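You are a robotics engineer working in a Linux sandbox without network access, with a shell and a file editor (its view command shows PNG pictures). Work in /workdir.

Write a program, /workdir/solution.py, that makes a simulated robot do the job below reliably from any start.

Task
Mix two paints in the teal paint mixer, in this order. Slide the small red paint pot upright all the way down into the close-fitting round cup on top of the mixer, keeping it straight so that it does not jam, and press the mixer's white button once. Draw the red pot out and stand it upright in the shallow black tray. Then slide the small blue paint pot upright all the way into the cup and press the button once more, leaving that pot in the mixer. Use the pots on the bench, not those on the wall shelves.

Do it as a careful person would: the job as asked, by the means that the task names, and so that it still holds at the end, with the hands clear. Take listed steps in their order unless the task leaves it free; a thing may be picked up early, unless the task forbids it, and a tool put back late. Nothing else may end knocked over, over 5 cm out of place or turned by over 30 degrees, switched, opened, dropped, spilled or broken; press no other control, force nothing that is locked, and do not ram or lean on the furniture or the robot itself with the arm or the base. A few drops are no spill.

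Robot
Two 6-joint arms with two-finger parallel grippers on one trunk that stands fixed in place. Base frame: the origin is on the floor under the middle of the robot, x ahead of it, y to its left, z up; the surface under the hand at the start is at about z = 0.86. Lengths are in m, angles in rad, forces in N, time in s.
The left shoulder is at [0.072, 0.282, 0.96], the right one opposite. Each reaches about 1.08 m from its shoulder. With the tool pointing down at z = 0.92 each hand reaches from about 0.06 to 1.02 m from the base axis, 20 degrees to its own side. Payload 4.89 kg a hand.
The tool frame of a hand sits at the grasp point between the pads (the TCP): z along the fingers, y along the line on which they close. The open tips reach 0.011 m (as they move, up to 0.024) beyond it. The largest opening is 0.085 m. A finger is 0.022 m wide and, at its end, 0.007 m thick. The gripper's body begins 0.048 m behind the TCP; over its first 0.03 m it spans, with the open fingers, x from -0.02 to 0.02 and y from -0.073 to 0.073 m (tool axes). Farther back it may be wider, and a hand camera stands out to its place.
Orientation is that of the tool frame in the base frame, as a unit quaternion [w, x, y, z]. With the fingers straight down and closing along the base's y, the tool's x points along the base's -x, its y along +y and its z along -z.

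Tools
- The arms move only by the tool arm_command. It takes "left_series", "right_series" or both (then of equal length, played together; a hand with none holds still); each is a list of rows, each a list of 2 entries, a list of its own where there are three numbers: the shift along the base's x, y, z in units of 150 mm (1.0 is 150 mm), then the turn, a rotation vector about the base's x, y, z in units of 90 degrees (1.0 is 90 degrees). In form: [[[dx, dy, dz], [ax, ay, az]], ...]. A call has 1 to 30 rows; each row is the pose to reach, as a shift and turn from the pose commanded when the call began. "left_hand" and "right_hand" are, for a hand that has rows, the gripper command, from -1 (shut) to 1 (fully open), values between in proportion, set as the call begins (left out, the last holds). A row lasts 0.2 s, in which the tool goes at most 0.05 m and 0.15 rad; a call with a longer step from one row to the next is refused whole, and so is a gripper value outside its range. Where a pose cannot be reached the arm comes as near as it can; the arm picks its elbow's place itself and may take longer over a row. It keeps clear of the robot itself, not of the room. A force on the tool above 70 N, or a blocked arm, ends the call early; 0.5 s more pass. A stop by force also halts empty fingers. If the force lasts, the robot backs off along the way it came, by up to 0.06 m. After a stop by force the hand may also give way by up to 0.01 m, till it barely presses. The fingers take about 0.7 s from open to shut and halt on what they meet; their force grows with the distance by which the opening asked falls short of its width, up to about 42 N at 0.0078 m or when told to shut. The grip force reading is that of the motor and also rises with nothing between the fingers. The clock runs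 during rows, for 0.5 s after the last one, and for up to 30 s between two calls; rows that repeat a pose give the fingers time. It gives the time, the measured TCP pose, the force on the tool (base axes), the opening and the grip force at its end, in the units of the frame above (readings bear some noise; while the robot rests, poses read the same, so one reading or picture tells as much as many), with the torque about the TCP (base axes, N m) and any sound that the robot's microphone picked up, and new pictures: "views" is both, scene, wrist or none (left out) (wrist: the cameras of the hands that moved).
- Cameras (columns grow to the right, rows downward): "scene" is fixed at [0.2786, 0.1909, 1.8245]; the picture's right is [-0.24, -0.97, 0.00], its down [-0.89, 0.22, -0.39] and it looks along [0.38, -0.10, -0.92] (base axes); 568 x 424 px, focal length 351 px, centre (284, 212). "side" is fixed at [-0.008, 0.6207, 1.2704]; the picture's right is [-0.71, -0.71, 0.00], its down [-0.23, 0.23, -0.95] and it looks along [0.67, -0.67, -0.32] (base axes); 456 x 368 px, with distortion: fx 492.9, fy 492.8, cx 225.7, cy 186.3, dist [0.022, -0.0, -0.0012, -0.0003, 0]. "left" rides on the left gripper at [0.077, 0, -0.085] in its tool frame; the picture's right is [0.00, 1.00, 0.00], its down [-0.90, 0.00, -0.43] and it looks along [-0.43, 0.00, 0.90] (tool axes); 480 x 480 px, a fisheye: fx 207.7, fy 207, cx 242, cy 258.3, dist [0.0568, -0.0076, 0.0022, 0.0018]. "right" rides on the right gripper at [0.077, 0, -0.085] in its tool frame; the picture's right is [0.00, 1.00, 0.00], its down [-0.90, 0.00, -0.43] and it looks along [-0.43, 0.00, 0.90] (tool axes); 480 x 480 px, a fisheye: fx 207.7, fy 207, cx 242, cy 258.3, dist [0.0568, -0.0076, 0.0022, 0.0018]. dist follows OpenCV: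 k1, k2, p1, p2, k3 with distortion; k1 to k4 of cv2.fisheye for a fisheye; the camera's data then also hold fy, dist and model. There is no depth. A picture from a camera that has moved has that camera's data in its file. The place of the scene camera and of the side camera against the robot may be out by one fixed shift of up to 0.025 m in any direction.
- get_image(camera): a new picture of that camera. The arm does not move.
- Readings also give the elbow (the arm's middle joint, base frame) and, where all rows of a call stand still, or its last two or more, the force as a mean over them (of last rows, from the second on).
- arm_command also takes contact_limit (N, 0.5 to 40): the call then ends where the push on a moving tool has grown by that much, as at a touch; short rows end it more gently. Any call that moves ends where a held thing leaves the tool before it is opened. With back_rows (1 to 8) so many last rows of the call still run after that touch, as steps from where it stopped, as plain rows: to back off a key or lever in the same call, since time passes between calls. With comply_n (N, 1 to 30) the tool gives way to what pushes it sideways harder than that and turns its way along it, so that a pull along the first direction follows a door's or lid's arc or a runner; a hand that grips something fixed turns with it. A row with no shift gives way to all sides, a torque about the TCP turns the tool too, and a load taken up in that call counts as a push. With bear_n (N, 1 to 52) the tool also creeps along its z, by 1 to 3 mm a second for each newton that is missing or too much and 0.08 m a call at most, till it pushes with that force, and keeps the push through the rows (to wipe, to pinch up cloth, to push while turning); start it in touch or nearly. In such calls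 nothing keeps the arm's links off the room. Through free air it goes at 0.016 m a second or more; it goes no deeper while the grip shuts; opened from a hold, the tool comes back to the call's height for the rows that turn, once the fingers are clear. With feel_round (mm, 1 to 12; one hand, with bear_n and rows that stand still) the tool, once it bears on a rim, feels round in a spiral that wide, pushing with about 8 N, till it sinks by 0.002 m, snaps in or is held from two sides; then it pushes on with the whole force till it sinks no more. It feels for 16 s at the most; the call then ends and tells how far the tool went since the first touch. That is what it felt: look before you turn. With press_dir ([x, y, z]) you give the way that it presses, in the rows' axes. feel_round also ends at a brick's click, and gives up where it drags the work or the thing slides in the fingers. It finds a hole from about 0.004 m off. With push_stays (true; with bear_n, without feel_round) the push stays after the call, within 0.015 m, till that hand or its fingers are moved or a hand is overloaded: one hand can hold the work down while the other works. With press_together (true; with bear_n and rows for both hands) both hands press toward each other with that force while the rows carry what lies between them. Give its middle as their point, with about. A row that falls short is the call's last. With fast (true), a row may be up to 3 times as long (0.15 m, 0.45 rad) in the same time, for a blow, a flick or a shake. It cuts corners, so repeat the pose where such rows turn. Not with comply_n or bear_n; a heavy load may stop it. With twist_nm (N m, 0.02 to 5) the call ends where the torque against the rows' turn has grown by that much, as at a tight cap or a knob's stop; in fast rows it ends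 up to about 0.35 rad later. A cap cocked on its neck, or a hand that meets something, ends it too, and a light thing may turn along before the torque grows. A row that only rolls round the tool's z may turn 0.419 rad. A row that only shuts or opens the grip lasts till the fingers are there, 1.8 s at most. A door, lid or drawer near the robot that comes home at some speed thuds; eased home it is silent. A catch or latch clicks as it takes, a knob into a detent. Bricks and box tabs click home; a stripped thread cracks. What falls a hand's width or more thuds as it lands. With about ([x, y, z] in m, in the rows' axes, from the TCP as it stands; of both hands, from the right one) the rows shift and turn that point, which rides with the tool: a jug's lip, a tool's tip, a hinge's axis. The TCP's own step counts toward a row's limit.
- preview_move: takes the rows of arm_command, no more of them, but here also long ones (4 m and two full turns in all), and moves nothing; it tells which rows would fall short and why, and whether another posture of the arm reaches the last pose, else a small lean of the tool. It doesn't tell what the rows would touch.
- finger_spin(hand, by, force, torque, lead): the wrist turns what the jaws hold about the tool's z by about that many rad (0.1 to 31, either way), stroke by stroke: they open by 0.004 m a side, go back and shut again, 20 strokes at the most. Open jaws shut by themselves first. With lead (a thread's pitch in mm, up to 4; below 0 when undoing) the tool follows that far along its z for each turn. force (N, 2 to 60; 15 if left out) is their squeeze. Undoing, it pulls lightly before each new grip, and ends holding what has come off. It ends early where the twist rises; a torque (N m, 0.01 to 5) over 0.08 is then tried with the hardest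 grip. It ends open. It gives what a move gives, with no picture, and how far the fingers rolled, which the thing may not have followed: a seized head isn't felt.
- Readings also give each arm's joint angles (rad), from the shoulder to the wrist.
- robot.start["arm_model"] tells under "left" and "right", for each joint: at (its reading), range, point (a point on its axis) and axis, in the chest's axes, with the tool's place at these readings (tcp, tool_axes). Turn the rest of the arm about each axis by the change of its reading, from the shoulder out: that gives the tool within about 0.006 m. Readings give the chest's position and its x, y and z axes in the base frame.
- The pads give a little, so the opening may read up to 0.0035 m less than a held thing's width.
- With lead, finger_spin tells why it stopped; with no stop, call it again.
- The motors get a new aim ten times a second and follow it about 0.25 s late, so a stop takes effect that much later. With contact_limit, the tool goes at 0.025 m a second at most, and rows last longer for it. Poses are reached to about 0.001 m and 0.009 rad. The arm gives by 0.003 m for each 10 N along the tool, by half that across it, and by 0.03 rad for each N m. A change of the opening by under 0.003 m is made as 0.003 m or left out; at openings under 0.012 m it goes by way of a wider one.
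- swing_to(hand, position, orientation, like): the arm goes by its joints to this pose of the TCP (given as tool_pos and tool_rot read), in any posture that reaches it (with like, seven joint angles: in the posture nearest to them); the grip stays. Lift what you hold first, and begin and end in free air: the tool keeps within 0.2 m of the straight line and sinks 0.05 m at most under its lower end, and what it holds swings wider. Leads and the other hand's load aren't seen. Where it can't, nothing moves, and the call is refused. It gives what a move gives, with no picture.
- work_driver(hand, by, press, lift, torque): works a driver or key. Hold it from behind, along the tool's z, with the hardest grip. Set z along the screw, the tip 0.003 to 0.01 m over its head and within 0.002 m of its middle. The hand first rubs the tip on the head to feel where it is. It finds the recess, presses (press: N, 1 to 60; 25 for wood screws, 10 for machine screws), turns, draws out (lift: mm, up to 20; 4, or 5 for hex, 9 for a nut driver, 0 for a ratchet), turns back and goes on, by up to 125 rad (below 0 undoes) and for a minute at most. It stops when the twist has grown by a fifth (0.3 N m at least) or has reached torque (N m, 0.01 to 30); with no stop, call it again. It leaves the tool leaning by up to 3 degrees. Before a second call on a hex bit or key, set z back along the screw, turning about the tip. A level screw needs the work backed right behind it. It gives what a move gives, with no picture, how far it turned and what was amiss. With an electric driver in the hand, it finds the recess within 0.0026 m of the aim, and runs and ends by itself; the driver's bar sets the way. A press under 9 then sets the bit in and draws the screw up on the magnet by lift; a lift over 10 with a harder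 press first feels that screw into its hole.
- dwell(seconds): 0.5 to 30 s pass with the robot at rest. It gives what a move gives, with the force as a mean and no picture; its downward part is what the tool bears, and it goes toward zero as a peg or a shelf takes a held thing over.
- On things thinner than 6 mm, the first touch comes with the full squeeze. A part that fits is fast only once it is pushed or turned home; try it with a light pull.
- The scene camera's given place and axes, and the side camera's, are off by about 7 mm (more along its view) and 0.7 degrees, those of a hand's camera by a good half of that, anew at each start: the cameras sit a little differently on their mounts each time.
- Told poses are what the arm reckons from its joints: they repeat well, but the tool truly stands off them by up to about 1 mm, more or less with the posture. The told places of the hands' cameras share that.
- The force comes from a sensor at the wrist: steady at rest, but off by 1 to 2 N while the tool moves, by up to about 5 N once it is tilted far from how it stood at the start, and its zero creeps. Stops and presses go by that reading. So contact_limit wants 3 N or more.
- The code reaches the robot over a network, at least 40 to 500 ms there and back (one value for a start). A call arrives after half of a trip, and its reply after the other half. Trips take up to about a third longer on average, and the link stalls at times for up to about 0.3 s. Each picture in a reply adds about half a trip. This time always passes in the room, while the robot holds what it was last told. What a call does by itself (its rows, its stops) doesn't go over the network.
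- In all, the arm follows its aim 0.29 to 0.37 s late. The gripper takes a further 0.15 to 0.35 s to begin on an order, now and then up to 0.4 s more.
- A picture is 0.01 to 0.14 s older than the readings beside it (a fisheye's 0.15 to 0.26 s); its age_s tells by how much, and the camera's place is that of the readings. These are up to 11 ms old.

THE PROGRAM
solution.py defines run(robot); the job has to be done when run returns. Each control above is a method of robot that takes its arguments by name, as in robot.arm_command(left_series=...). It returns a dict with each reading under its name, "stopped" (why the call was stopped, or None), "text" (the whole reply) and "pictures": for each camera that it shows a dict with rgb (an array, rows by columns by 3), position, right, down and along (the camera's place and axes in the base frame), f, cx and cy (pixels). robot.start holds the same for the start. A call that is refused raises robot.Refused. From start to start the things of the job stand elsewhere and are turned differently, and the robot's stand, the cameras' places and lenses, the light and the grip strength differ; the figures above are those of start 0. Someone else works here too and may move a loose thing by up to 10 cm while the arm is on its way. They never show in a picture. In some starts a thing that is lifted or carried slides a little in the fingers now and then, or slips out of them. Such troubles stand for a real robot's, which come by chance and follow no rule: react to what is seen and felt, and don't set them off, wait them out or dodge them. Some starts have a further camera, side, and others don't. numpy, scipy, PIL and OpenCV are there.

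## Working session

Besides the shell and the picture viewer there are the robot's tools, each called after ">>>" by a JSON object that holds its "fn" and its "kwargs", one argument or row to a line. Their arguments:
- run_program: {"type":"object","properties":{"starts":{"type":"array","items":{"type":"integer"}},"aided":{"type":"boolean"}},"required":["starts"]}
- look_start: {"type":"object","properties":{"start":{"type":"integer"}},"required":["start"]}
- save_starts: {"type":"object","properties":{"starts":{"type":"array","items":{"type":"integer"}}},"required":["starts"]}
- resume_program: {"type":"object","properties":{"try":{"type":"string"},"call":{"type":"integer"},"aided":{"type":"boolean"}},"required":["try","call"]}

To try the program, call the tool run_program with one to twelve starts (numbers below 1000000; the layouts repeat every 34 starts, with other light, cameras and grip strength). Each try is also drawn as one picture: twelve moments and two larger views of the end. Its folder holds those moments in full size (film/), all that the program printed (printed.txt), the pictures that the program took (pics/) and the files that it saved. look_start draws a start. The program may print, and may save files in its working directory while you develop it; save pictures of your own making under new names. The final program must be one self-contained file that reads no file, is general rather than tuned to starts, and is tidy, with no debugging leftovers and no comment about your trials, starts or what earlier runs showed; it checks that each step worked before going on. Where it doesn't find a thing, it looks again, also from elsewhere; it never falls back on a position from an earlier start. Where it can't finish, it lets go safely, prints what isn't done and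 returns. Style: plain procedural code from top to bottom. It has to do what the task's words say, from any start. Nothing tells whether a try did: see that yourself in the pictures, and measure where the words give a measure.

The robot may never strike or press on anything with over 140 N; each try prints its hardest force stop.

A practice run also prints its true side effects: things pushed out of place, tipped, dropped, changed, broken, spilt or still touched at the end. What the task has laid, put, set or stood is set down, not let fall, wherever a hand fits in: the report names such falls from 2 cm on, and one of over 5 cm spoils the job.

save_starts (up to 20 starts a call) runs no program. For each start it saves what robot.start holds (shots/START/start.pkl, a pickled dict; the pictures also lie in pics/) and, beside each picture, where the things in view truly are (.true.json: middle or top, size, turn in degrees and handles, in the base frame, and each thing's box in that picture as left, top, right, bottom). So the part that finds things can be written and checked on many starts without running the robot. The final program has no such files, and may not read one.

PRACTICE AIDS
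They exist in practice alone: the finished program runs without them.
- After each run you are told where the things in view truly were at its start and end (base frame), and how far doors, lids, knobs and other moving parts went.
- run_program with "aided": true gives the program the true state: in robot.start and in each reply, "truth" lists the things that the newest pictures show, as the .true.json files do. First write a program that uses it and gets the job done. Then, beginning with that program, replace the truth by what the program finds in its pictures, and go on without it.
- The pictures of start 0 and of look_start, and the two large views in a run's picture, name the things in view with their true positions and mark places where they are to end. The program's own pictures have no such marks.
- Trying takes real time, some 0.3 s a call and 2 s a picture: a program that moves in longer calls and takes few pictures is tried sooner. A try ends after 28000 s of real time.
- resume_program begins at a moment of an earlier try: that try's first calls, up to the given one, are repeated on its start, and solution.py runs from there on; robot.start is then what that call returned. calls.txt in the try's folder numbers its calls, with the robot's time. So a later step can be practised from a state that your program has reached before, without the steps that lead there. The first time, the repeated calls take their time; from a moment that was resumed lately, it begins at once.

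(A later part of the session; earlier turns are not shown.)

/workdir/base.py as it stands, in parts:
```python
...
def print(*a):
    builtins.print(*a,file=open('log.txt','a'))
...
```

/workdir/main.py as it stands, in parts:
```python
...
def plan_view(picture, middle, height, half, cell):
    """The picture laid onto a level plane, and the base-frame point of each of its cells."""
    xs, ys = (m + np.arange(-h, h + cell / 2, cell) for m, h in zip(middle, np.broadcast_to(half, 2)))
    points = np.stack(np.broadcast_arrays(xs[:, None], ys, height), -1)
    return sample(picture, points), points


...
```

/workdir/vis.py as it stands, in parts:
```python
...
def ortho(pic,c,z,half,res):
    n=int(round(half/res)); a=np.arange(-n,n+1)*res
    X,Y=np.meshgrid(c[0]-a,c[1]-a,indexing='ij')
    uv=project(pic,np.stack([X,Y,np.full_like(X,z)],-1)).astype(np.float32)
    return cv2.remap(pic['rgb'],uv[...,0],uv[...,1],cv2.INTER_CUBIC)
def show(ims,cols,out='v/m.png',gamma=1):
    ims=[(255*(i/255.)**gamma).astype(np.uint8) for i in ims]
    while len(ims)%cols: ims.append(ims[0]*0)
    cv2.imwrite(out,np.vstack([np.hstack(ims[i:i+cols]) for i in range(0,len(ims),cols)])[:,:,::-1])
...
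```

```bash
cd /workdir && cp main.py solution.py && cat tail.py && cat rep.py && ls runs | tail -8
```

```text
# ---- development harness
import pickle as _pk, functools as _ft
np.set_printoptions(precision=4, suppress=True, linewidth=200)
_P=[]; _D=[0]; _N=[0]
def _log(*a):
    with open('log.txt','a') as f: print(' '*_D[0],*a,file=f)
def _fmt(v):
    if isinstance(v,(SimpleNamespace,dict)) or callable(v): return '.'
    if isinstance(v,float): return '%.3f'%v
    return str(v)
def _wrap(name):
    f=globals()[name]
    def g(*a,**k):
        quiet=name in _LEAF
        if not quiet: _log(name,*[_fmt(x) for x in a[1:]]); _D[0]+=1
        try: r=f(*a,**k)
        finally:
            if not quiet: _D[0]-=1
        if quiet or r is not None: _log('->',name,*[_fmt(x) for x in a[1:3]] if quiet and name!='camera_shift' else [],'=',_fmt(r))
        return r
    globals()[name]=g
_LEAF='camera_shift cup_guesses find_cup find_button find_lid tray_guesses pot_guesses clearest_heading'.split()
for _n in _LEAF+[n for n in 'locate_mixer grasp pick_from_bench held_lid lower lid_in_cup load_mixer mix locate_tray unload_mixer withdraw stand_up put_back'.split() if n in globals()]: _wrap(_n)
class _Robot:
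    def __init__(s,r): s.r=r; s.start=r.start; s.Refused=r.Refused; s.last=r.start
    def __getattr__(s,n):
        def g(**k):
            _N[0]+=1
            r=getattr(s.r,n)(**k)
            if n=='get_image':
                c=k['camera']; l=s.last
                _P.append(dict(r['pictures'][c],cam=c,pos=l['left_tool_pos'],rot=l['left_tool_rot'],truth=r.get('truth'),gap=l['left_finger_gap'],t=l['time_s'],call=_N[0],tag=str(len(_P))))
                tr=[(t['centre'],round(t['tilt'])) for t in r.get('truth') or [] if t['name']=='bright paint pot' and np.linalg.norm(np.array(t['centre'])-l['left_tool_pos'])<0.2 and t['yaw']!=0]
                _log('#%d pic %d'%(_N[0],len(_P)-1),c,*tr)
            elif 'left_tool_pos' in r:
                s.last=r; heard=[l for l in r['text'].split('\n') if 'heard' in l]
                _log('#%d'%_N[0],n[:5],'t',r['time_s'],r['left_tool_pos'],'F',r['left_contact_force'],'gap',r['left_finger_gap'],*heard,(r['stopped'] or '')[:90])
            return r
        return g
_run=run
def run(robot):
    try: _run(_Robot(robot))
    finally: _pk.dump(_P,open('pics.pkl','wb'))
import sys,glob,re,pickle,numpy as np,cv2
import main as M
from vis import show
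ims=[]
for r in sorted(glob.glob('runs/'+sys.argv[1]+'*'),key=lambda r:int(r.split('start')[1])):
    L=open(r+'/log.txt').read().split('\n'); txt='\n'.join(L)
    n=lambda k:len(re.findall(r'^\s*'+k,txt,re.M))
    offs=[np.round(np.array(l.split('[')[1].split(']')[0].split(),float)*1000).astype(int) for l in L if '-> held_lid = [' in l]
    stops=[l.strip()[:150] for l in L if 'stopped' in l and 'changed by' not in l or 'thud' in l]
    cl=[i for i,l in enumerate(L) if 'click' in l]
    print(r[5:],'pick',n('pick_from'),'grasp',n('grasp'),'lower',re.findall(r'-> lower = (\w)',txt),'none',len(re.findall('= None',txt)),'offz',[int(o[2]) for o in offs[::3]],'click F',[L[i].split('F [')[1].split(']')[0].split()[-1] for i in cl],'dwell',n(r'#\d+ dwell'),open(r+'/printed.txt').read().strip()[-300:],*stops)
    P=pickle.load(open(r+'/pics.pkl','rb'))
    btn=re.findall(r'find_button .* = \[(.*)\]',txt)
    if not btn: continue
    btn=np.array(btn[-1].split(),float); sh=np.array(re.findall(r'camera_shift = \[(.*)\]',txt)[0].split(),float)
    last=[i for i,p in enumerate(P) if p['gap']<0.002 and (i+1==len(P) or P[i+1]['gap']>0.002) and np.linalg.norm(p['pos']-btn)<0.05]
    for i in (last+[None,None])[:2]:
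        if i is None: ims.append(np.zeros((101,121,3),np.uint8)); continue
        p=dict(P[i],image=P[i]['rgb']); im=M.plan_view(p,btn+[.02,-.02,0],0.921,(0.05,0.06),0.001)[0][::-1,::-1].copy()
        cv2.putText(im,r.split('start')[1],(2,14),0,0.5,(255,255,0),1); ims.append(im)
show(ims,min(8,len(ims)),gamma=.7)
010_start27
010_start6
011_start28
011_start29
011_start30
011_start31
011_start32
011_start33
```

>>> {"fn": "run_program", "kwargs": {
  "starts": [113,117,118,119,124,130,131,132,133]
}}

```text
start 113: the program ran to its end; ended at 173 s after 129 calls; force stops 0; side effects: none; picture: runs/012_start113/film.png
truly, at the start (base frame, m): bright paint pot middle [0.478, -0.082, 0.883], turned 102.0 degrees; paint mixer cup top [0.935, -0.01, 0.926], turned -90.0 degrees; paint mixer shake button middle [0.865, 0.02, 0.923], slid to -0.0 (shut 0.0, open 0.002); badge tray inside top [0.52, -0.255, 0.863], turned 0.0 degrees; bright paint pot middle [0.719, 0.09, 0.883], turned 172.0 degrees; badge press lever middle [0.798, -0.2, 1.191], turned to -0.0 degrees (shut 0.0, open 35.0); raw robot casting middle [0.655, 0.21, 0.896], turned -90.0 degrees; sponge middle [0.52, 0.38, 0.876]; badge tray middle [0.52, -0.255, 0.87], turned 0.0 degrees; raw dragon casting middle [0.655, 0.3, 0.913], turned -90.0 degrees
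truly, at the end (base frame, m): bright paint pot middle [0.521, -0.254, 0.887], turned 81.0 degrees; paint mixer cup top [0.935, -0.01, 0.926], turned -30.0 degrees; paint mixer shake button middle [0.865, 0.02, 0.923], slid to -0.0 (shut 0.0, open 0.002); badge tray inside top [0.52, -0.255, 0.863], turned 0.0 degrees; bright paint pot middle [0.935, -0.01, 0.949], turned -126.0 degrees; raw robot casting middle [0.655, 0.21, 0.896], turned -90.0 degrees; raw dragon casting middle [0.655, 0.3, 0.913], turned -90.0 degrees; sponge middle [0.52, 0.38, 0.876]; curing box start button middle [0.77, 0.28, 0.903], slid to -0.0 (shut 0.0, open 0.002); bright paint pot middle [0.735, -0.095, 0.883], turned 0.0 degrees; night bus bagged disc middle [0.556, -0.549, 0.876], turned -86.0 degrees; slow tide bagged disc middle [0.555, -0.55, 0.865], turned -90.0 degrees
truly, parts that move: paint mixer shake button slides from 0 (shut) to 2 (open) mm: -0 at the start, -0 to 2.5 on the way, -0 at the end; badge press lever turns from 0 (shut) to 35 (open) degrees: -0 at the start, -0 to -0 on the way, -0 at the end; badge press ram slides from 0 (shut) to 87 (open) mm: -0 at the start, -0 to -0 on the way, -0 at the end; curing box start button slides from 0 (shut) to 2 (open) mm: -0 at the start, -0 to -0 on the way, -0 at the end; paint mixer spinning cup turns from 0 (shut) to 360 (open) degrees: 0 at the start, -550.8 to 660.3 on the way, 660.3 at the end; curing box hood turns from 0 (shut) to 85 (open) degrees: -0 at the start, -0 to -0 on the way, -0 at the end; sleeve sealer dwell knob turns from 0 (shut) to 60 (open) degrees: 0 at the start, 0 to 0 on the way, 0 at the end

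start 117: the program ran to its end; ended at 171 s after 127 calls; force stops 0; side effects: none; picture: runs/012_start117/film.png
truly, at the start (base frame, m): bright paint pot middle [0.659, 0.107, 0.883], turned -113.0 degrees; paint mixer cup top [0.885, -0.01, 0.926], turned -90.0 degrees; paint mixer shake button middle [0.815, 0.02, 0.923], slid to -0.0 (shut 0.0, open 0.002); badge tray inside top [0.515, -0.18, 0.863], turned 0.0 degrees; bright paint pot middle [0.548, -0.029, 0.883], turned -177.0 degrees; badge press lever middle [0.748, -0.2, 1.191], turned to -0.0 degrees (shut 0.0, open 35.0); raw robot casting middle [0.605, 0.21, 0.896], turned -90.0 degrees; raw dragon casting middle [0.605, 0.3, 0.913], turned -90.0 degrees; sponge middle [0.47, 0.38, 0.876]; curing box start button middle [0.72, 0.28, 0.903], slid to -0.0 (shut 0.0, open 0.002); badge press ram middle [0.77, -0.2, 1.043], slid to -0.0 (shut 0.0, open 0.087); badge tray middle [0.515, -0.18, 0.87], turned 0.0 degrees; water jug middle [0.545, 0.52, 0.932], turned -90.0 degrees; curing box hood middle [0.864, 0.21, 0.985], turned to -0.0 degrees (shut 0.0, open 85.0); badge blank middle [0.63, -0.16, 0.862], turned -90.0 degrees; badge blank middle [0.63, -0.24, 0.862], turned -90.0 degrees
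truly, at the end (base frame, m): bright paint pot middle [0.514, -0.179, 0.887], turned -115.0 degrees; paint mixer cup top [0.885, -0.01, 0.926], turned -87.0 degrees; paint mixer shake button middle [0.815, 0.02, 0.923], slid to -0.0 (shut 0.0, open 0.002); badge tray inside top [0.515, -0.18, 0.863], turned 0.0 degrees; bright paint pot middle [0.884, -0.011, 0.949], turned 174.0 degrees; raw robot casting middle [0.605, 0.21, 0.896], turned -90.0 degrees; raw dragon casting middle [0.605, 0.3, 0.913], turned -90.0 degrees; sponge middle [0.47, 0.38, 0.876]; curing box start button middle [0.72, 0.28, 0.903], slid to -0.0 (shut 0.0, open 0.002); bright paint pot middle [0.73, -0.02, 0.883], turned 0.0 degrees; badge tray middle [0.515, -0.18, 0.87], turned 0.0 degrees; night bus bagged disc middle [0.506, -0.549, 0.876], turned -86.0 degrees; badge blank middle [0.63, -0.16, 0.862], turned -90.0 degrees; slow tide bagged disc middle [0.505, -0.55, 0.865], turned -90.0 degrees; curing box hood middle [0.864, 0.21, 0.985], turned to -0.0 degrees (shut 0.0, open 85.0); badge press lever middle [0.748, -0.2, 1.191], turned to -0.0 degrees (shut 0.0, open 35.0)
truly, parts that move: paint mixer shake button slides from 0 (shut) to 2 (open) mm: -0 at the start, -0 to 2.5 on the way, -0 at the end; badge press lever turns from 0 (shut) to 35 (open) degrees: -0 at the start, -0 to -0 on the way, -0 at the end; curing box start button slides from 0 (shut) to 2 (open) mm: -0 at the start, -0 to -0 on the way, -0 at the end; badge press ram slides from 0 (shut) to 87 (open) mm: -0 at the start, -0 to -0 on the way, -0 at the end; curing box hood turns from 0 (shut) to 85 (open) degrees: -0 at the start, -0 to -0 on the way, -0 at the end; paint mixer spinning cup turns from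 0 (shut) to 360 (open) degrees: 0 at the start, -870.6 to 262.5 on the way, -723.2 at the end; sleeve sealer dwell knob turns from 0 (shut) to 60 (open) degrees: 0 at the start, 0 to 0 on the way, 0 at the end

start 118: the program ran to its end; ended at 182 s after 127 calls; force stops 0; side effects: none; picture: runs/012_start118/film.png
truly, at the start (base frame, m): bright paint pot middle [0.433, 0.352, 0.883], turned 88.0 degrees; paint mixer cup top [0.935, -0.01, 0.926], turned -90.0 degrees; paint mixer shake button middle [0.865, 0.02, 0.923], slid to -0.0 (shut 0.0, open 0.002); badge tray inside top [0.52, -0.086, 0.863], turned 0.0 degrees; bright paint pot middle [0.64, 0.053, 0.883], turned -22.0 degrees; badge tray middle [0.52, -0.086, 0.87], turned 0.0 degrees; badge press lever middle [0.798, -0.2, 1.191], turned to -0.0 degrees (shut 0.0, open 35.0); sponge middle [0.52, 0.38, 0.876]; badge blank middle [0.635, -0.146, 0.862], turned -90.0 degrees; badge blank middle [0.635, -0.066, 0.862], turned -90.0 degrees; raw dragon casting middle [0.655, 0.3, 0.913], turned -90.0 degrees; raw robot casting middle [0.655, 0.21, 0.896], turned -90.0 degrees; badge press ram middle [0.82, -0.2, 1.043], slid to -0.0 (shut 0.0, open 0.087); water jug middle [0.595, 0.52, 0.932], turned -90.0 degrees; curing box start button middle [0.77, 0.28, 0.903], slid to -0.0 (shut 0.0, open 0.002)
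truly, at the end (base frame, m): bright paint pot middle [0.517, -0.086, 0.887], turned 157.0 degrees; paint mixer cup top [0.935, -0.01, 0.926], turned -109.0 degrees; paint mixer shake button middle [0.865, 0.02, 0.923], slid to -0.0 (shut 0.0, open 0.002); badge tray inside top [0.52, -0.086, 0.863], turned 0.0 degrees; bright paint pot middle [0.936, -0.01, 0.949], turned -145.0 degrees; raw robot casting middle [0.655, 0.21, 0.896], turned -90.0 degrees; badge tray middle [0.52, -0.086, 0.87], turned 0.0 degrees; raw dragon casting middle [0.655, 0.3, 0.913], turned -90.0 degrees; sponge middle [0.52, 0.38, 0.876]; badge blank middle [0.635, -0.066, 0.862], turned -90.0 degrees; bright paint pot middle [0.735, 0.074, 0.883], turned 0.0 degrees; badge blank middle [0.635, -0.146, 0.862], turned -90.0 degrees; curing box start button middle [0.77, 0.28, 0.903], slid to -0.0 (shut 0.0, open 0.002); night bus bagged disc middle [0.556, -0.549, 0.876], turned -86.0 degrees; slow tide bagged disc middle [0.555, -0.55, 0.865], turned -90.0 degrees
truly, parts that move: paint mixer shake button slides from 0 (shut) to 2 (open) mm: -0 at the start, -0 to 2.5 on the way, -0 at the end; badge press lever turns from 0 (shut) to 35 (open) degrees: -0 at the start, -0 to -0 on the way, -0 at the end; badge press ram slides from 0 (shut) to 87 (open) mm: -0 at the start, -0 to -0 on the way, -0 at the end; curing box start button slides from 0 (shut) to 2 (open) mm: -0 at the start, -0 to -0 on the way, -0 at the end; paint mixer spinning cup turns from 0 (shut) to 360 (open) degrees: 0 at the start, -469.8 to 385.2 on the way, -340.9 at the end; curing box hood turns from 0 (shut) to 85 (open) degrees: -0 at the start, -0 to -0 on the way, -0 at the end; ultrasonic bath start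 button slides from 0 (shut) to 2 (open) mm: -0 at the start, -0 to -0 on the way, -0 at the end; sleeve sealer dwell knob turns from 0 (shut) to 60 (open) degrees: 0 at the start, 0 to 0 on the way, 0 at the end

start 119: the program ran to its end; ended at 210 s after 128 calls; force stops 0; side effects: none; picture: runs/012_start119/film.png
truly, at the start (base frame, m): bright paint pot middle [0.386, -0.062, 0.883], turned 179.0 degrees; paint mixer cup top [0.885, -0.01, 0.926], turned -90.0 degrees; paint mixer shake button middle [0.815, 0.02, 0.923], slid to -0.0 (shut 0.0, open 0.002); badge tray inside top [0.47, -0.218, 0.863], turned 0.0 degrees; bright paint pot middle [0.396, 0.006, 0.883], turned -133.0 degrees; badge press lever middle [0.748, -0.2, 1.191], turned to -0.0 degrees (shut 0.0, open 35.0); badge press ram middle [0.77, -0.2, 1.043], slid to -0.0 (shut 0.0, open 0.087); badge tray middle [0.47, -0.218, 0.87], turned 0.0 degrees; badge blank middle [0.585, -0.278, 0.862], turned -90.0 degrees; badge blank middle [0.585, -0.198, 0.862], turned -90.0 degrees; sleeve sealer dwell knob middle [0.7, -0.425, 0.919], turned to 0.0 degrees (shut 0.0, open 60.0); bright paint pot middle [0.685, -0.058, 0.883], turned 0.0 degrees
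truly, at the end (base frame, m): bright paint pot middle [0.472, -0.218, 0.887], turned 162.0 degrees; paint mixer cup top [0.885, -0.01, 0.926], turned -38.0 degrees; paint mixer shake button middle [0.815, 0.02, 0.923], slid to -0.0 (shut 0.0, open 0.002); badge tray inside top [0.47, -0.218, 0.863], turned 0.0 degrees; bright paint pot middle [0.886, -0.01, 0.949], turned -163.0 degrees; raw robot casting middle [0.605, 0.21, 0.896], turned -90.0 degrees; raw dragon casting middle [0.605, 0.3, 0.913], turned -90.0 degrees; sponge middle [0.47, 0.38, 0.876]; bright paint pot middle [0.685, -0.058, 0.883], turned 0.0 degrees; curing box start button middle [0.72, 0.28, 0.903], slid to -0.0 (shut 0.0, open 0.002); night bus bagged disc middle [0.506, -0.549, 0.876], turned -86.0 degrees; badge tray middle [0.47, -0.218, 0.87], turned 0.0 degrees; slow tide bagged disc middle [0.505, -0.55, 0.865], turned -90.0 degrees; badge blank middle [0.585, -0.198, 0.862], turned -90.0 degrees; curing box hood middle [0.864, 0.21, 0.985], turned to -0.0 degrees (shut 0.0, open 85.0); badge press lever middle [0.748, -0.2, 1.191], turned to -0.0 degrees (shut 0.0, open 35.0)
truly, parts that move: paint mixer shake button slides from 0 (shut) to 2 (open) mm: -0 at the start, -0 to 2.5 on the way, -0 at the end; badge press lever turns from 0 (shut) to 35 (open) degrees: -0 at the start, -0 to -0 on the way, -0 at the end; badge press ram slides from 0 (shut) to 87 (open) mm: -0 at the start, -0 to -0 on the way, -0 at the end; sleeve sealer dwell knob turns from 0 (shut) to 60 (open) degrees: 0 at the start, 0 to 0 on the way, 0 at the end; curing box start button slides from 0 (shut) to 2 (open) mm: -0 at the start, -0 to -0 on the way, -0 at the end; paint mixer spinning cup turns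 from 0 (shut) to 360 (open) degrees: 0 at the start, -1043.5 to 263 on the way, -51.9 at the end; curing box hood turns from 0 (shut) to 85 (open) degrees: -0 at the start, -0 to -0 on the way, -0 at the end

start 124: the program ran to its end; ended at 178 s after 130 calls; force stops 0; side effects: none; picture: runs/012_start124/film.png
truly, at the start (base frame, m): bright paint pot middle [0.507, 0.091, 0.883], turned 21.0 degrees; paint mixer cup top [0.935, -0.01, 0.926], turned -90.0 degrees; paint mixer shake button middle [0.865, 0.02, 0.923], slid to -0.0 (shut 0.0, open 0.002); badge tray inside top [0.52, -0.221, 0.863], turned 0.0 degrees; bright paint pot middle [0.689, -0.15, 0.883], turned 32.0 degrees; raw robot casting middle [0.655, 0.21, 0.896], turned -90.0 degrees; badge press lever middle [0.798, -0.2, 1.191], turned to -0.0 degrees (shut 0.0, open 35.0); raw dragon casting middle [0.655, 0.3, 0.913], turned -90.0 degrees; sponge middle [0.52, 0.38, 0.876]; badge tray middle [0.52, -0.221, 0.87], turned 0.0 degrees
truly, at the end (base frame, m): bright paint pot middle [0.521, -0.219, 0.887], turned -12.0 degrees; paint mixer cup top [0.935, -0.01, 0.926], turned 32.0 degrees; paint mixer shake button middle [0.865, 0.02, 0.923], slid to -0.0 (shut 0.0, open 0.002); badge tray inside top [0.52, -0.221, 0.863], turned 0.0 degrees; bright paint pot middle [0.936, -0.009, 0.949], turned -155.0 degrees; raw robot casting middle [0.655, 0.21, 0.896], turned -90.0 degrees; raw dragon casting middle [0.655, 0.3, 0.913], turned -90.0 degrees; sponge middle [0.52, 0.38, 0.876]; bright paint pot middle [0.735, -0.061, 0.883], turned 0.0 degrees; curing box start button middle [0.77, 0.28, 0.903], slid to -0.0 (shut 0.0, open 0.002); badge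 tray middle [0.52, -0.221, 0.87], turned 0.0 degrees; night bus bagged disc middle [0.556, -0.549, 0.876], turned -86.0 degrees; slow tide bagged disc middle [0.555, -0.55, 0.865], turned -90.0 degrees; badge blank middle [0.635, -0.201, 0.862], turned -90.0 degrees
truly, parts that move: paint mixer shake button slides from 0 (shut) to 2 (open) mm: -0 at the start, -0 to 2.5 on the way, -0 at the end; badge press lever turns from 0 (shut) to 35 (open) degrees: -0 at the start, -0 to -0 on the way, -0 at the end; badge press ram slides from 0 (shut) to 87 (open) mm: -0 at the start, -0 to -0 on the way, -0 at the end; curing box start button slides from 0 (shut) to 2 (open) mm: -0 at the start, -0 to -0 on the way, -0 at the end; paint mixer spinning cup turns from 0 (shut) to 360 (open) degrees: 0 at the start, -481.6 to 461.8 on the way, -481.6 at the end; curing box hood turns from 0 (shut) to 85 (open) degrees: -0 at the start, -0 to -0 on the way, -0 at the end; sleeve sealer dwell knob turns from 0 (shut) to 60 (open) degrees: 0 at the start, 0 to 0 on the way, 0 at the end

start 130: the program ran to its end; ended at 190 s after 127 calls; force stops 0; side effects: none; picture: runs/012_start130/film.png
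truly, at the start (base frame, m): bright paint pot middle [0.456, 0.038, 0.883], turned 145.0 degrees; paint mixer cup top [0.935, 0.04, 0.926], turned -90.0 degrees; paint mixer shake button middle [0.865, 0.07, 0.923], slid to -0.0 (shut 0.0, open 0.002); badge tray inside top [0.567, -0.13, 0.863], turned 0.0 degrees; bright paint pot middle [0.422, 0.117, 0.883], turned -156.0 degrees; raw robot casting middle [0.655, 0.26, 0.896], turned -90.0 degrees; raw dragon casting middle [0.655, 0.35, 0.913], turned -90.0 degrees; badge press lever middle [0.798, -0.15, 1.191], turned to -0.0 degrees (shut 0.0, open 35.0); sponge middle [0.52, 0.43, 0.876]; badge tray middle [0.567, -0.13, 0.87], turned 0.0 degrees; curing box start button middle [0.77, 0.33, 0.903], slid to -0.0 (shut 0.0, open 0.002); water jug middle [0.595, 0.57, 0.932], turned -90.0 degrees; badge press ram middle [0.82, -0.15, 1.043], slid to -0.0 (shut 0.0, open 0.087)
truly, at the end (base frame, m): bright paint pot middle [0.569, -0.128, 0.887], turned -155.0 degrees; paint mixer cup top [0.935, 0.04, 0.926], turned 23.0 degrees; paint mixer shake button middle [0.865, 0.07, 0.923], slid to -0.0 (shut 0.0, open 0.002); badge tray inside top [0.567, -0.13, 0.863], turned 0.0 degrees; bright paint pot middle [0.936, 0.04, 0.949], turned 150.0 degrees; raw robot casting middle [0.655, 0.26, 0.896], turned -90.0 degrees; badge tray middle [0.567, -0.13, 0.87], turned 0.0 degrees; raw dragon casting middle [0.655, 0.35, 0.913], turned -90.0 degrees; sponge middle [0.52, 0.43, 0.876]; bright paint pot middle [0.782, 0.03, 0.883], turned 0.0 degrees; badge blank middle [0.682, -0.11, 0.862], turned -90.0 degrees; curing box start button middle [0.77, 0.33, 0.903], slid to -0.0 (shut 0.0, open 0.002);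 badge press lever middle [0.798, -0.15, 1.191], turned to -0.0 degrees (shut 0.0, open 35.0); night bus bagged disc middle [0.556, -0.499, 0.876], turned -86.0 degrees; disc mailer middle [0.525, -0.67, 0.868], turned -90.0 degrees; slow tide bagged disc middle [0.555, -0.5, 0.865], turned -90.0 degrees
truly, parts that move: paint mixer shake button slides from 0 (shut) to 2 (open) mm: -0 at the start, -0 to 2.5 on the way, -0 at the end; badge press lever turns from 0 (shut) to 35 (open) degrees: -0 at the start, -0 to -0 on the way, -0 at the end; curing box start button slides from 0 (shut) to 2 (open) mm: -0 at the start, -0 to -0 on the way, -0 at the end; badge press ram slides from 0 (shut) to 87 (open) mm: -0 at the start, -0 to -0 on the way, -0 at the end; paint mixer spinning cup turns from 0 (shut) to 360 (open) degrees: 0 at the start, -477.8 to 657.2 on the way, -112.9 at the end; curing box hood turns from 0 (shut) to 85 (open) degrees: -0 at the start, -0 to -0 on the way, -0 at the end; sleeve sealer dwell knob turns from 0 (shut) to 60 (open) degrees: 0 at the start, 0 to 0 on the way, 0 at the end

start 131: the program ran to its end; ended at 166 s after 131 calls; force stops 0; side effects: none; picture: runs/012_start131/film.png
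truly, at the start (base frame, m): bright paint pot middle [0.633, 0.304, 0.883], turned -51.0 degrees; paint mixer cup top [0.985, 0.04, 0.926], turned -90.0 degrees; paint mixer shake button middle [0.915, 0.07, 0.923], slid to -0.0 (shut 0.0, open 0.002); badge tray inside top [0.57, -0.164, 0.863], turned 0.0 degrees; bright paint pot middle [0.713, 0.124, 0.883], turned -122.0 degrees; badge press lever middle [0.848, -0.15, 1.191], turned to -0.0 degrees (shut 0.0, open 35.0); badge tray middle [0.57, -0.164, 0.87], turned 0.0 degrees; badge blank middle [0.685, -0.224, 0.862], turned -90.0 degrees; badge blank middle [0.685, -0.144, 0.862], turned -90.0 degrees; badge press ram middle [0.87, -0.15, 1.043], slid to -0.0 (shut 0.0, open 0.087); sponge middle [0.57, 0.43, 0.876]; raw robot casting middle [0.705, 0.26, 0.896], turned -90.0 degrees; raw dragon casting middle [0.705, 0.35, 0.913], turned -90.0 degrees; sleeve sealer dwell knob middle [0.8, -0.375, 0.919], turned to 0.0 degrees (shut 0.0, open 60.0); bright paint pot middle [0.785, -0.004, 0.883], turned 0.0 degrees; night bus bagged disc middle [0.606, -0.499, 0.876], turned -86.0 degrees
truly, at the end (base frame, m): bright paint pot middle [0.572, -0.161, 0.887], turned 92.0 degrees; paint mixer cup top [0.985, 0.04, 0.926], turned -5.0 degrees; paint mixer shake button middle [0.915, 0.07, 0.923], slid to -0.0 (shut 0.0, open 0.002); badge tray inside top [0.57, -0.164, 0.863], turned 0.0 degrees; bright paint pot middle [0.985, 0.04, 0.949], turned 149.0 degrees; raw robot casting middle [0.705, 0.26, 0.896], turned -90.0 degrees; badge tray middle [0.57, -0.164, 0.87], turned 0.0 degrees; raw dragon casting middle [0.705, 0.35, 0.913], turned -90.0 degrees; sponge middle [0.57, 0.43, 0.876];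 bright paint pot middle [0.785, -0.004, 0.883], turned 0.0 degrees; badge blank middle [0.685, -0.144, 0.862], turned -90.0 degrees
truly, parts that move: paint mixer shake button slides from 0 (shut) to 2 (open) mm: -0 at the start, -0 to 2.5 on the way, -0 at the end; badge press lever turns from 0 (shut) to 35 (open) degrees: -0 at the start, -0 to -0 on the way, -0 at the end; badge press ram slides from 0 (shut) to 87 (open) mm: -0 at the start, -0 to -0 on the way, -0 at the end; sleeve sealer dwell knob turns from 0 (shut) to 60 (open) degrees: 0 at the start, 0 to 0 on the way, 0 at the end; curing box start button slides from 0 (shut) to 2 (open) mm: -0 at the start, -0 to -0 on the way, -0 at the end; paint mixer spinning cup turns from 0 (shut) to 360 (open) degrees: 0 at the start, -888.2 to 150.5 on the way, -84.7 at the end; curing box hood turns from 0 (shut) to 85 (open) degrees: -0 at the start, -0 to -0 on the way, -0 at the end; ultrasonic bath start button slides from 0 (shut) to 2 (open) mm: -0 at the start, -0 to -0 on the way, -0 at the end

start 132: the program ran to its end; ended at 211 s after 127 calls; force stops 0; side effects: none; picture: runs/012_start132/film.png
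truly, at the start (base frame, m): bright paint pot middle [0.507, 0.195, 0.883], turned 127.0 degrees; paint mixer cup top [0.935, 0.04, 0.926], turned -90.0 degrees; paint mixer shake button middle [0.865, 0.07, 0.923], slid to -0.0 (shut 0.0, open 0.002); badge tray inside top [0.52, -0.193, 0.863], turned 0.0 degrees; bright paint pot middle [0.573, 0.011, 0.883], turned -179.0 degrees; badge tray middle [0.52, -0.193, 0.87], turned 0.0 degrees; badge press lever middle [0.798, -0.15, 1.191], turned to -0.0 degrees (shut 0.0, open 35.0); badge blank middle [0.635, -0.173, 0.862], turned -90.0 degrees; badge press ram middle [0.82, -0.15, 1.043], slid to -0.0 (shut 0.0, open 0.087); badge blank middle [0.635, -0.253, 0.862], turned -90.0 degrees; bright paint pot middle [0.735, -0.033, 0.883], turned 0.0 degrees; raw robot casting middle [0.655, 0.26, 0.896], turned -90.0 degrees
truly, at the end (base frame, m): bright paint pot middle [0.521, -0.191, 0.887], turned -95.0 degrees; paint mixer cup top [0.935, 0.04, 0.926], turned -101.0 degrees; paint mixer shake button middle [0.865, 0.07, 0.923], slid to -0.0 (shut 0.0, open 0.002); badge tray inside top [0.52, -0.193, 0.863], turned 0.0 degrees; bright paint pot middle [0.935, 0.041, 0.949], turned 27.0 degrees; raw robot casting middle [0.655, 0.26, 0.896], turned -90.0 degrees; raw dragon casting middle [0.655, 0.35, 0.913], turned -90.0 degrees; bright paint pot middle [0.735, -0.033, 0.883], turned 0.0 degrees; sponge middle [0.52, 0.43, 0.876]; badge tray middle [0.52, -0.193, 0.87], turned 0.0 degrees; badge blank middle [0.635, -0.173, 0.862], turned -90.0 degrees; curing box start button middle [0.77, 0.33, 0.903], slid to -0.0 (shut 0.0, open 0.002); badge press lever middle [0.798, -0.15, 1.191], turned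 to -0.0 degrees (shut 0.0, open 35.0); night bus bagged disc middle [0.556, -0.499, 0.876], turned -86.0 degrees; disc mailer middle [0.525, -0.67, 0.868], turned -90.0 degrees; slow tide bagged disc middle [0.555, -0.5, 0.865], turned -90.0 degrees
truly, parts that move: paint mixer shake button slides from 0 (shut) to 2 (open) mm: -0 at the start, -0 to 2.5 on the way, -0 at the end; badge press lever turns from 0 (shut) to 35 (open) degrees: -0 at the start, -0 to -0 on the way, -0 at the end; badge press ram slides from 0 (shut) to 87 (open) mm: -0 at the start, -0 to -0 on the way, -0 at the end; paint mixer spinning cup turns from 0 (shut) to 360 (open) degrees: 0 at the start, -379.3 to 1450.9 on the way, 1450.9 at the end; curing box start button slides from 0 (shut) to 2 (open) mm: -0 at the start, -0 to -0 on the way, -0 at the end; curing box hood turns from 0 (shut) to 85 (open) degrees: -0 at the start, -0 to -0 on the way, -0 at the end; sleeve sealer dwell knob turns from 0 (shut) to 60 (open) degrees: 0 at the start, 0 to 0 on the way, 0 at the end

start 133: the program ran to its end; ended at 185 s after 129 calls; force stops 0; side effects: none; picture: runs/012_start133/film.png
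truly, at the start (base frame, m): bright paint pot middle [0.447, 0.043, 0.883], turned 162.0 degrees; paint mixer cup top [0.935, 0.04, 0.926], turned -90.0 degrees; paint mixer shake button middle [0.865, 0.07, 0.923], slid to -0.0 (shut 0.0, open 0.002); badge tray inside top [0.554, -0.13, 0.863], turned 0.0 degrees; bright paint pot middle [0.433, -0.08, 0.883], turned 52.0 degrees; badge press lever middle [0.798, -0.15, 1.191], turned to -0.0 degrees (shut 0.0, open 35.0); badge tray middle [0.554, -0.13, 0.87], turned 0.0 degrees; badge press ram middle [0.82, -0.15, 1.043], slid to -0.0 (shut 0.0, open 0.087); badge blank middle [0.669, -0.19, 0.862], turned -90.0 degrees; badge blank middle [0.669, -0.11, 0.862], turned -90.0 degrees; sleeve sealer dwell knob middle [0.75, -0.375, 0.919], turned to 0.0 degrees (shut 0.0, open 60.0); raw robot casting middle [0.655, 0.26, 0.896], turned -90.0 degrees; night bus bagged disc middle [0.556, -0.499, 0.876], turned -86.0 degrees; slow tide bagged disc middle [0.555, -0.5, 0.865], turned -90.0 degrees; raw dragon casting middle [0.655, 0.35, 0.913], turned -90.0 degrees; sponge middle [0.52, 0.43, 0.876]
truly, at the end (base frame, m): bright paint pot middle [0.554, -0.128, 0.887], turned 149.0 degrees; paint mixer cup top [0.935, 0.04, 0.926], turned -82.0 degrees; paint mixer shake button middle [0.865, 0.07, 0.923], slid to -0.0 (shut 0.0, open 0.002); badge tray inside top [0.554, -0.13, 0.863], turned 0.0 degrees; bright paint pot middle [0.935, 0.04, 0.949], turned -41.0 degrees; raw robot casting middle [0.655, 0.26, 0.896], turned -90.0 degrees; badge tray middle [0.554, -0.13, 0.87], turned 0.0 degrees; raw dragon casting middle [0.655, 0.35, 0.913], turned -90.0 degrees; bright paint pot middle [0.769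, 0.03, 0.883], turned 0.0 degrees; sponge middle [0.52, 0.43, 0.876]; badge blank middle [0.669, -0.11, 0.862], turned -90.0 degrees; curing box start button middle [0.77, 0.33, 0.903], slid to -0.0 (shut 0.0, open 0.002); badge press lever middle [0.798, -0.15, 1.191], turned to -0.0 degrees (shut 0.0, open 35.0); night bus bagged disc middle [0.556, -0.499, 0.876], turned -86.0 degrees; disc mailer middle [0.525, -0.67, 0.868], turned -90.0 degrees; slow tide bagged disc middle [0.555, -0.5, 0.865], turned -90.0 degrees
truly, parts that move: paint mixer shake button slides from 0 (shut) to 2 (open) mm: -0 at the start, -0 to 2.5 on the way, -0 at the end; badge press lever turns from 0 (shut) to 35 (open) degrees: -0 at the start, -0 to -0 on the way, -0 at the end; badge press ram slides from 0 (shut) to 87 (open) mm: -0 at the start, -0 to -0 on the way, -0 at the end; sleeve sealer dwell knob turns from 0 (shut) to 60 (open) degrees: 0 at the start, 0 to 0 on the way, 0 at the end; paint mixer spinning cup turns from 0 (shut) to 360 (open) degrees: 0 at the start, -1412.7 to 165.7 on the way, -1087.6 at the end; curing box start button slides from 0 (shut) to 2 (open) mm: -0 at the start, -0 to -0 on the way, -0 at the end; curing box hood turns from 0 (shut) to 85 (open) degrees: -0 at the start, -0 to -0 on the way, -0 at the end
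```

```bash
cd /workdir && ls runs/012_start113 runs/012_start113/pics | head -120; cat runs/012_start*/printed.txt; sed -n 50,72p runs/012_start113/calls.txt | cut -c1-200
```

```text
runs/012_start113:
calls.txt
film
film.png
pics
printed.txt
solution.py

runs/012_start113/pics:
000_left.json
000_left.png
000_right.json
000_right.png
000_scene.json
000_scene.png
000_side.json
000_side.png
005_left.json
005_left.png
007_left.json
007_left.png
010_left.json
010_left.png
012_left.json
012_left.png
014_left.json
014_left.png
017_left.json
017_left.png
019_left.json
019_left.png
022_left.json
022_left.png
024_left.json
024_left.png
028_left.json
028_left.png
030_left.json
030_left.png
034_left.json
034_left.png
036_left.json
036_left.png
043_left.json
043_left.png
045_left.json
045_left.png
047_left.json
047_left.png
052_left.json
052_left.png
062_left.json
062_left.png
064_left.json
064_left.png
066_left.json
066_left.png
069_left.json
069_left.png
071_left.json
071_left.png
076_left.json
076_left.png
078_left.json
078_left.png
081_left.json
081_left.png
087_left.json
087_left.png
090_left.json
090_left.png
091_left.json
091_left.png
093_left.json
093_left.png
095_left.json
095_left.png
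100_left.json
100_left.png
101_left.json
101_left.png
104_left.json
104_left.png
106_left.json
106_left.png
110_left.json
110_left.png
112_left.json
112_left.png
118_left.json
118_left.png
120_left.json
120_left.png
123_left.json
123_left.png
127_left.json
127_left.png
136_left.json
136_left.png
139_left.json
139_left.png
141_left.json
141_left.png
143_left.json
143_left.png
145_left.json
145_left.png
147_left.json
147_left.png
50 71.7 s arm_command
51 71.8 s get_image
52 73.4 s dwell
53 73.5 s get_image
54 75.2 s dwell
55 75.3 s get_image
56 77.0 s dwell
57 77.1 s get_image
58 78.7 s dwell
59 78.8 s get_image
60 80.4 s arm_command
61 83.0 s dwell
62 84.5 s arm_command
63 84.6 s get_image
64 85.8 s arm_command
65 85.9 s get_image
66 88.6 s arm_command
67 88.7 s get_image
68 91.3 s arm_command
69 92.8 s arm_command
70 94.9 s arm_command
71 98.2 s arm_command
72 98.3 s get_image
```

View /workdir/runs/012_start113/film.png

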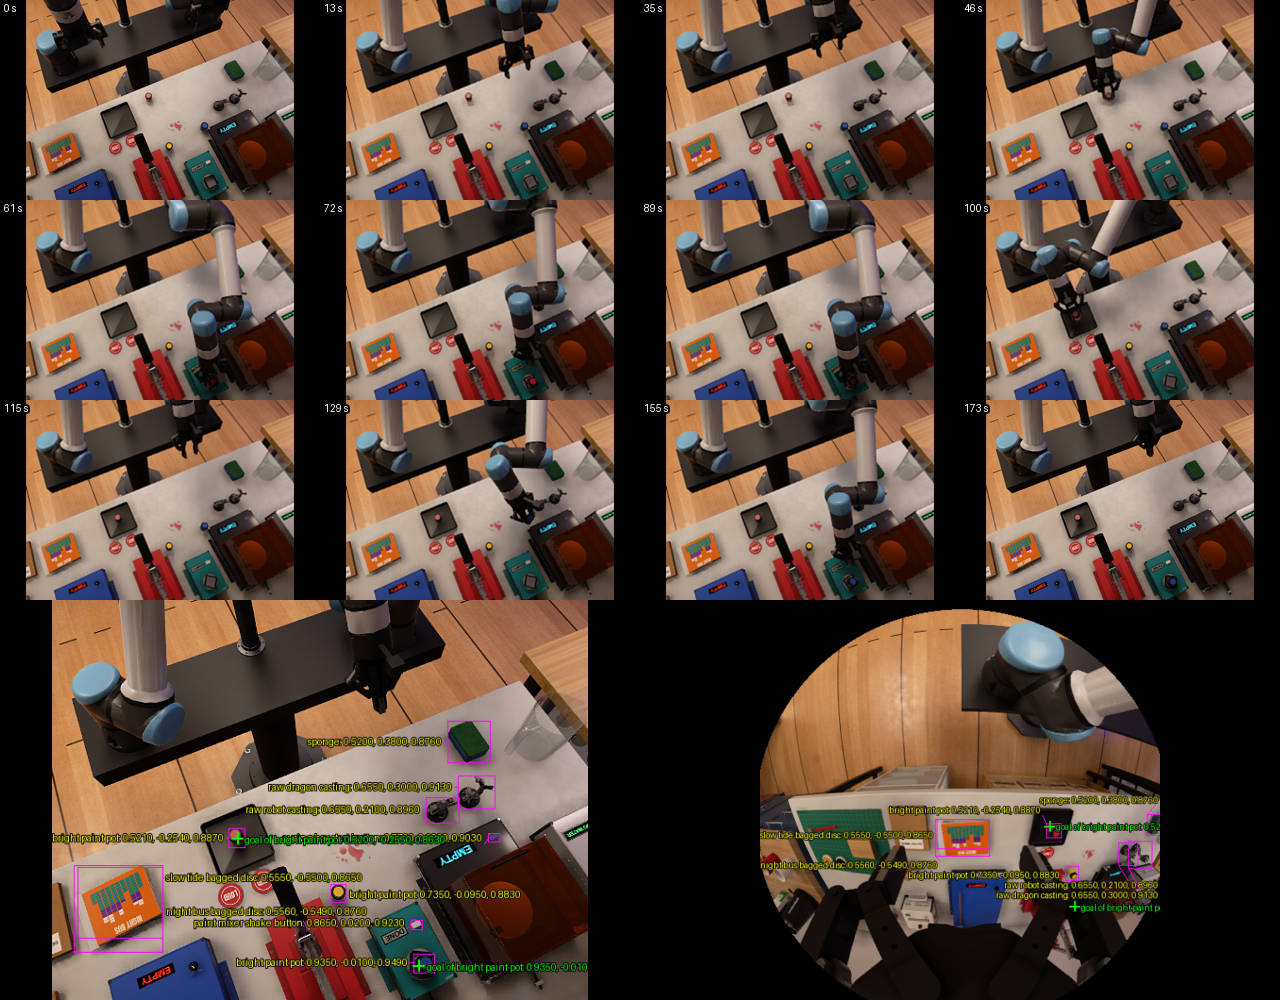

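```bash
cd /workdir && cat runs/012_start113/pics/071_left.json; cat vis.py; cat > rep2.py <<'E'
import sys,glob,json,numpy as np,cv2
import main as M
from vis import show
ims=[]
for r in sorted(sum([glob.glob('runs/'+a+'*') for a in sys.argv[1:]],[])):
    calls=[l.split() for l in open(r+'/calls.txt') if l.split() and l.split()[0].isdigit()]
    names=[c[3] for c in calls]
    gi=[i for i,n in enumerate(names) if n=='get_image']
    fs=[f for f in sorted(glob.glob(r+'/pics/*.png')) if '/000_' not in f]
    last=[k for k,i in enumerate(gi) if names[i-1]=='dwell' and names[i+1]=='arm_command']
    print(r,len(gi),len(fs),last,open(r+'/printed.txt').read().strip()[-200:])
    for k in (last+[None,None])[:2]:
        if k is None: ims.append(np.zeros((101,121,3),np.uint8)); continue
        j=json.load(open(fs[k][:-3]+'json')); p={a:(np.array(b) if isinstance(b,list) else b) for a,b in j.items()}
        p['image']=cv2.imread(fs[k])[...,::-1].copy()
        c=p['position']+np.array([0.03,-0.02,0])
        im=M.plan_view(p,c,0.921,(0.06,0.072),0.0012)[0][::-1,::-1].copy()
        cv2.putText(im,r.split('start')[1],(2,14),0,0.5,(255,255,0),1); ims.append(im)
show(ims,min(6,len(ims)),gamma=.7)
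E
python rep2.py 012
```

```text
{"position": [0.867, 0.0186, 1.0624], "right": [-0.0756, -0.9971, -0.0013], "down": [-0.9722, 0.0739, -0.2224], "along": [0.2218, -0.0155, -0.975], "f": 207.7, "cx": 242.0, "cy": 258.3, "fy": 207.0, "dist": [0.0568, -0.0076, 0.0022, 0.0018], "model": "fisheye", "age_s": 0.241}import numpy as np, cv2, pickle
def project(pic,P):
    D=np.asarray(P,float)-pic['position']
    x,y,z=D@pic['right'],D@pic['down'],D@pic['along']
    k=pic.get('dist'); 
    if pic.get('model')=='fisheye':
        r=np.hypot(x,y)+1e-12; t=np.arctan2(r,z); t2=t*t
        s=t*(1+t2*(k[0]+t2*(k[1]+t2*(k[2]+t2*k[3]))))/r
        u,v=x*s,y*s
    else:
        u,v=x/z,y/z
        if k is not None:
            r2=u*u+v*v; g=1+r2*(k[0]+r2*(k[1]+r2*k[4]))
            u,v=u*g+2*k[2]*u*v+k[3]*(r2+2*u*u), v*g+k[2]*(r2+2*v*v)+2*k[3]*u*v
    return np.stack([pic['cx']-0.5+pic['f']*u,pic['cy']-0.5+pic.get('fy',pic['f'])*v],-1)
def ortho(pic,c,z,half,res):
    n=int(round(half/res)); a=np.arange(-n,n+1)*res
    X,Y=np.meshgrid(c[0]-a,c[1]-a,indexing='ij')
    uv=project(pic,np.stack([X,Y,np.full_like(X,z)],-1)).astype(np.float32)
    return cv2.remap(pic['rgb'],uv[...,0],uv[...,1],cv2.INTER_CUBIC)
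def show(ims,cols,out='v/m.png',gamma=1):
    ims=[(255*(i/255.)**gamma).astype(np.uint8) for i in ims]
    while len(ims)%cols: ims.append(ims[0]*0)
    cv2.imwrite(out,np.vstack([np.hstack(ims[i:i+cols]) for i in range(0,len(ims),cols)])[:,:,::-1])
def grid(im,res,step=0.01):
    im=im.copy(); n=im.shape[0]//2; k=int(round(step/res))
    for i in range(n%k,im.shape[0],k):
        for j in range(n%k,im.shape[0],k): cv2.circle(im,(j,i),1,(255,255,0),-1)
    cv2.drawMarker(im,(n,n),(0,255,0),0,10); return im
runs/012_start113 46 46 [21, 45] 
runs/012_start117 45 45 [21, 44] 
runs/012_start118 45 45 [21, 44] 
runs/012_start119 47 47 [22, 46] 
runs/012_start124 46 46 [22, 45] 
runs/012_start130 45 45 [21, 44] 
runs/012_start131 47 47 [22, 46] 
runs/012_start132 45 45 [21, 44] 
runs/012_start133 46 46 [21, 45] 
```

View /workdir/v/m.png

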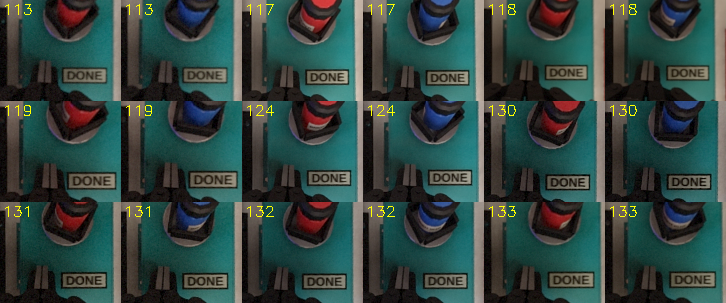

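```bash
cd /workdir && cat inject.py; cat buildf.sh; cat ev.py; python - <<'E'
import pickle,numpy as np
for s in (28,30,31):
    P=pickle.load(open(f'runs/011_start{s}/pics.pkl','rb'))
    print(s,len(P))
    for i,p in list(enumerate(P))[-9:]:
        print(i,p['cam'],np.round(p['pos'],2),[(t['centre'],t.get('tilt'),t['yaw']) for t in p['truth'] or [] if t['name']=='bright paint pot' and (t['tilt']>20 or t['centre'][2]>0.9)])
print([t for t in P[-1]['truth'] if t['name']=='bright paint pot'][0])
E
```

```text
# ---- fault injection: let go of the pot during the k-th move made while holding
import zlib as _z
_KS=__KS__
_K=[None,0]
_plain=_Robot.__getattr__
def _faulty(s,n):
    g=_plain(s,n)
    if n!='arm_command': return g
    def h(**k):
        if _K[0] is None:
            _K[0]=_KS[_z.crc32(s.start['pictures']['scene']['rgb'].tobytes())%len(_KS)]; _log('FAULT plan',_K[0])
        rows=k.get('left_series')
        if rows and abs(s.last['left_finger_gap']-0.032)<0.004 and 'left_hand' not in k and np.linalg.norm(rows[-1][0])>0.3:
            _K[1]+=1
            if _K[1]==_K[0][0]:
                m=max(1,int(len(rows)*_K[0][1])); _log('FAULT now')
                if m>1:
                    g(left_series=rows[:m-1]); b=rows[m-2]
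                    rows=[[list(np.subtract(r[0],b[0])),list(np.subtract(r[1],b[1]))] for r in rows[m-1:]]
                g(left_series=rows[:4],left_hand=-0.1)
                return dict(g(left_series=[[[0,0,0],[0,0,0]]]*3,left_hand=-1),stopped='injected')
        return g(**k)
    return h
_Robot.__getattr__=_faulty
cat main.py tail.py > solution.py; sed "s/__KS__/$1/" inject.py >> solution.py
import main as M, numpy as np, sys, time
from types import SimpleNamespace as NS
from data import *
np.set_printoptions(precision=1,suppress=True,linewidth=200)
def mk(p,shift=np.zeros(3),cam=None):
    cam=cam or p['cam']
    job=NS(robot=NS(get_image=lambda camera:{'pictures':{camera:p}}),camera_shift=shift,reading={'left_tool_pos':p.get('pos',[0,0,0]),'left_tool_rot':p.get('rot',[1,0,0,0])})
    return job,M.look(job,cam)
SC=[]
_p=M.peaks
def peaks(score,points,least):
    f=_p(score,points,least*0.5); SC[:]=[round(float(score[np.linalg.norm(points-x,axis=2)<1e-6][0]),2) for x in f]
    return [x for x,s in zip(f,SC) if s>least]
M.peaks=peaks
def err(g,t): return None if g is None or len(g)==0 else ((np.array(g).reshape(-1,3)[0]-t)*1000)
def top(T,n):
    l=[np.array(t.get('top',t.get('centre'))) for t in T if t['name']==n]; return l[0] if l else np.full(3,np.nan)
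if __name__=='__main__':
  for s,d,T in starts():
    job,pic=mk(d['pictures']['scene'],cam='scene')
    g=M.cup_guesses(pic); a=list(SC); t=M.tray_guesses(pic)
    print(s,'cup',err(g,top(T,'paint mixer cup')),a,'tray',err(t,top(T,'badge tray inside')),SC)
28 21
12 left [0.45 0.03 0.9 ] []
13 left [0.46 0.12 1.12] [([0.44, 0.043, 0.876], 88, 84.0)]
14 scene [0.46 0.12 1.12] [([0.44, 0.043, 0.876], 88, 84.0)]
15 left [ 0.42 -0.1   1.13] [([0.44, 0.043, 0.876], 88, 84.0)]
16 scene [ 0.42 -0.1   1.13] [([0.44, 0.043, 0.876], 88, 84.0)]
17 left [0.44 0.3  1.12] [([0.44, 0.043, 0.876], 88, 84.0)]
18 scene [0.44 0.3  1.12] [([0.44, 0.043, 0.876], 88, 84.0)]
19 left [0.34 0.02 1.13] [([0.44, 0.043, 0.876], 88, 84.0)]
20 scene [0.34 0.02 1.13] [([0.44, 0.043, 0.876], 88, 84.0)]
30 22
13 left [0.93 0.04 1.01] [([0.703, 0.008, 0.876], 88, -75.0)]
14 left [0.46 0.12 1.12] [([0.703, 0.008, 0.876], 88, -75.0)]
15 scene [0.46 0.12 1.12] [([0.703, 0.008, 0.876], 88, -75.0)]
16 left [ 0.42 -0.1   1.13] [([0.703, 0.008, 0.876], 88, -75.0)]
17 scene [ 0.42 -0.1   1.13] [([0.703, 0.008, 0.876], 88, -75.0)]
18 left [0.44 0.3  1.12] [([0.703, 0.008, 0.876], 88, -75.0)]
19 scene [0.44 0.3  1.12] [([0.703, 0.008, 0.876], 88, -75.0)]
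20 left [0.34 0.02 1.13] [([0.703, 0.008, 0.876], 88, -75.0)]
21 scene [0.34 0.02 1.13] [([0.703, 0.008, 0.876], 88, -75.0)]
31 22
13 left [0.93 0.04 1.01] [([0.875, 0.041, 0.943], 0, 100.0)]
14 left [0.46 0.12 1.12] [([0.875, 0.041, 0.943], 0, 100.0)]
15 scene [0.46 0.12 1.12] [([0.875, 0.041, 0.943], 0, 100.0)]
16 left [ 0.42 -0.1   1.13] [([0.875, 0.041, 0.943], 0, 100.0)]
17 scene [ 0.42 -0.1   1.13] [([0.875, 0.041, 0.943], 0, 100.0)]
18 left [0.44 0.3  1.12] [([0.875, 0.041, 0.943], 0, 100.0)]
19 scene [0.44 0.3  1.12] [([0.875, 0.041, 0.943], 0, 100.0)]
20 left [0.34 0.02 1.13] [([0.875, 0.041, 0.943], 0, 100.0)]
21 scene [0.34 0.02 1.13] [([0.875, 0.041, 0.943], 0, 100.0)]
{'name': 'bright paint pot', 'centre': [0.875, 0.041, 0.943], 'size': [0.033, 0.033, 0.046], 'yaw': 100.0, 'tilt': 0, 'foot_top_z': [0.92, 0.966]}
```

```bash
cd /workdir && python - <<'E'
import pickle,numpy as np,cv2
from vis import *
ims=[];ims2=[]
for s,c in ((28,(0.44,0.043)),(30,(0.703,0.008))):
    P=pickle.load(open(f'runs/011_start{s}/pics.pkl','rb'))
    for p in P[-8:][::2]+[P[-1]]:
        ims.append(ortho(p,c,0.876,0.06,0.0005))
show(ims,5)
E
```

```text
(no output)
```

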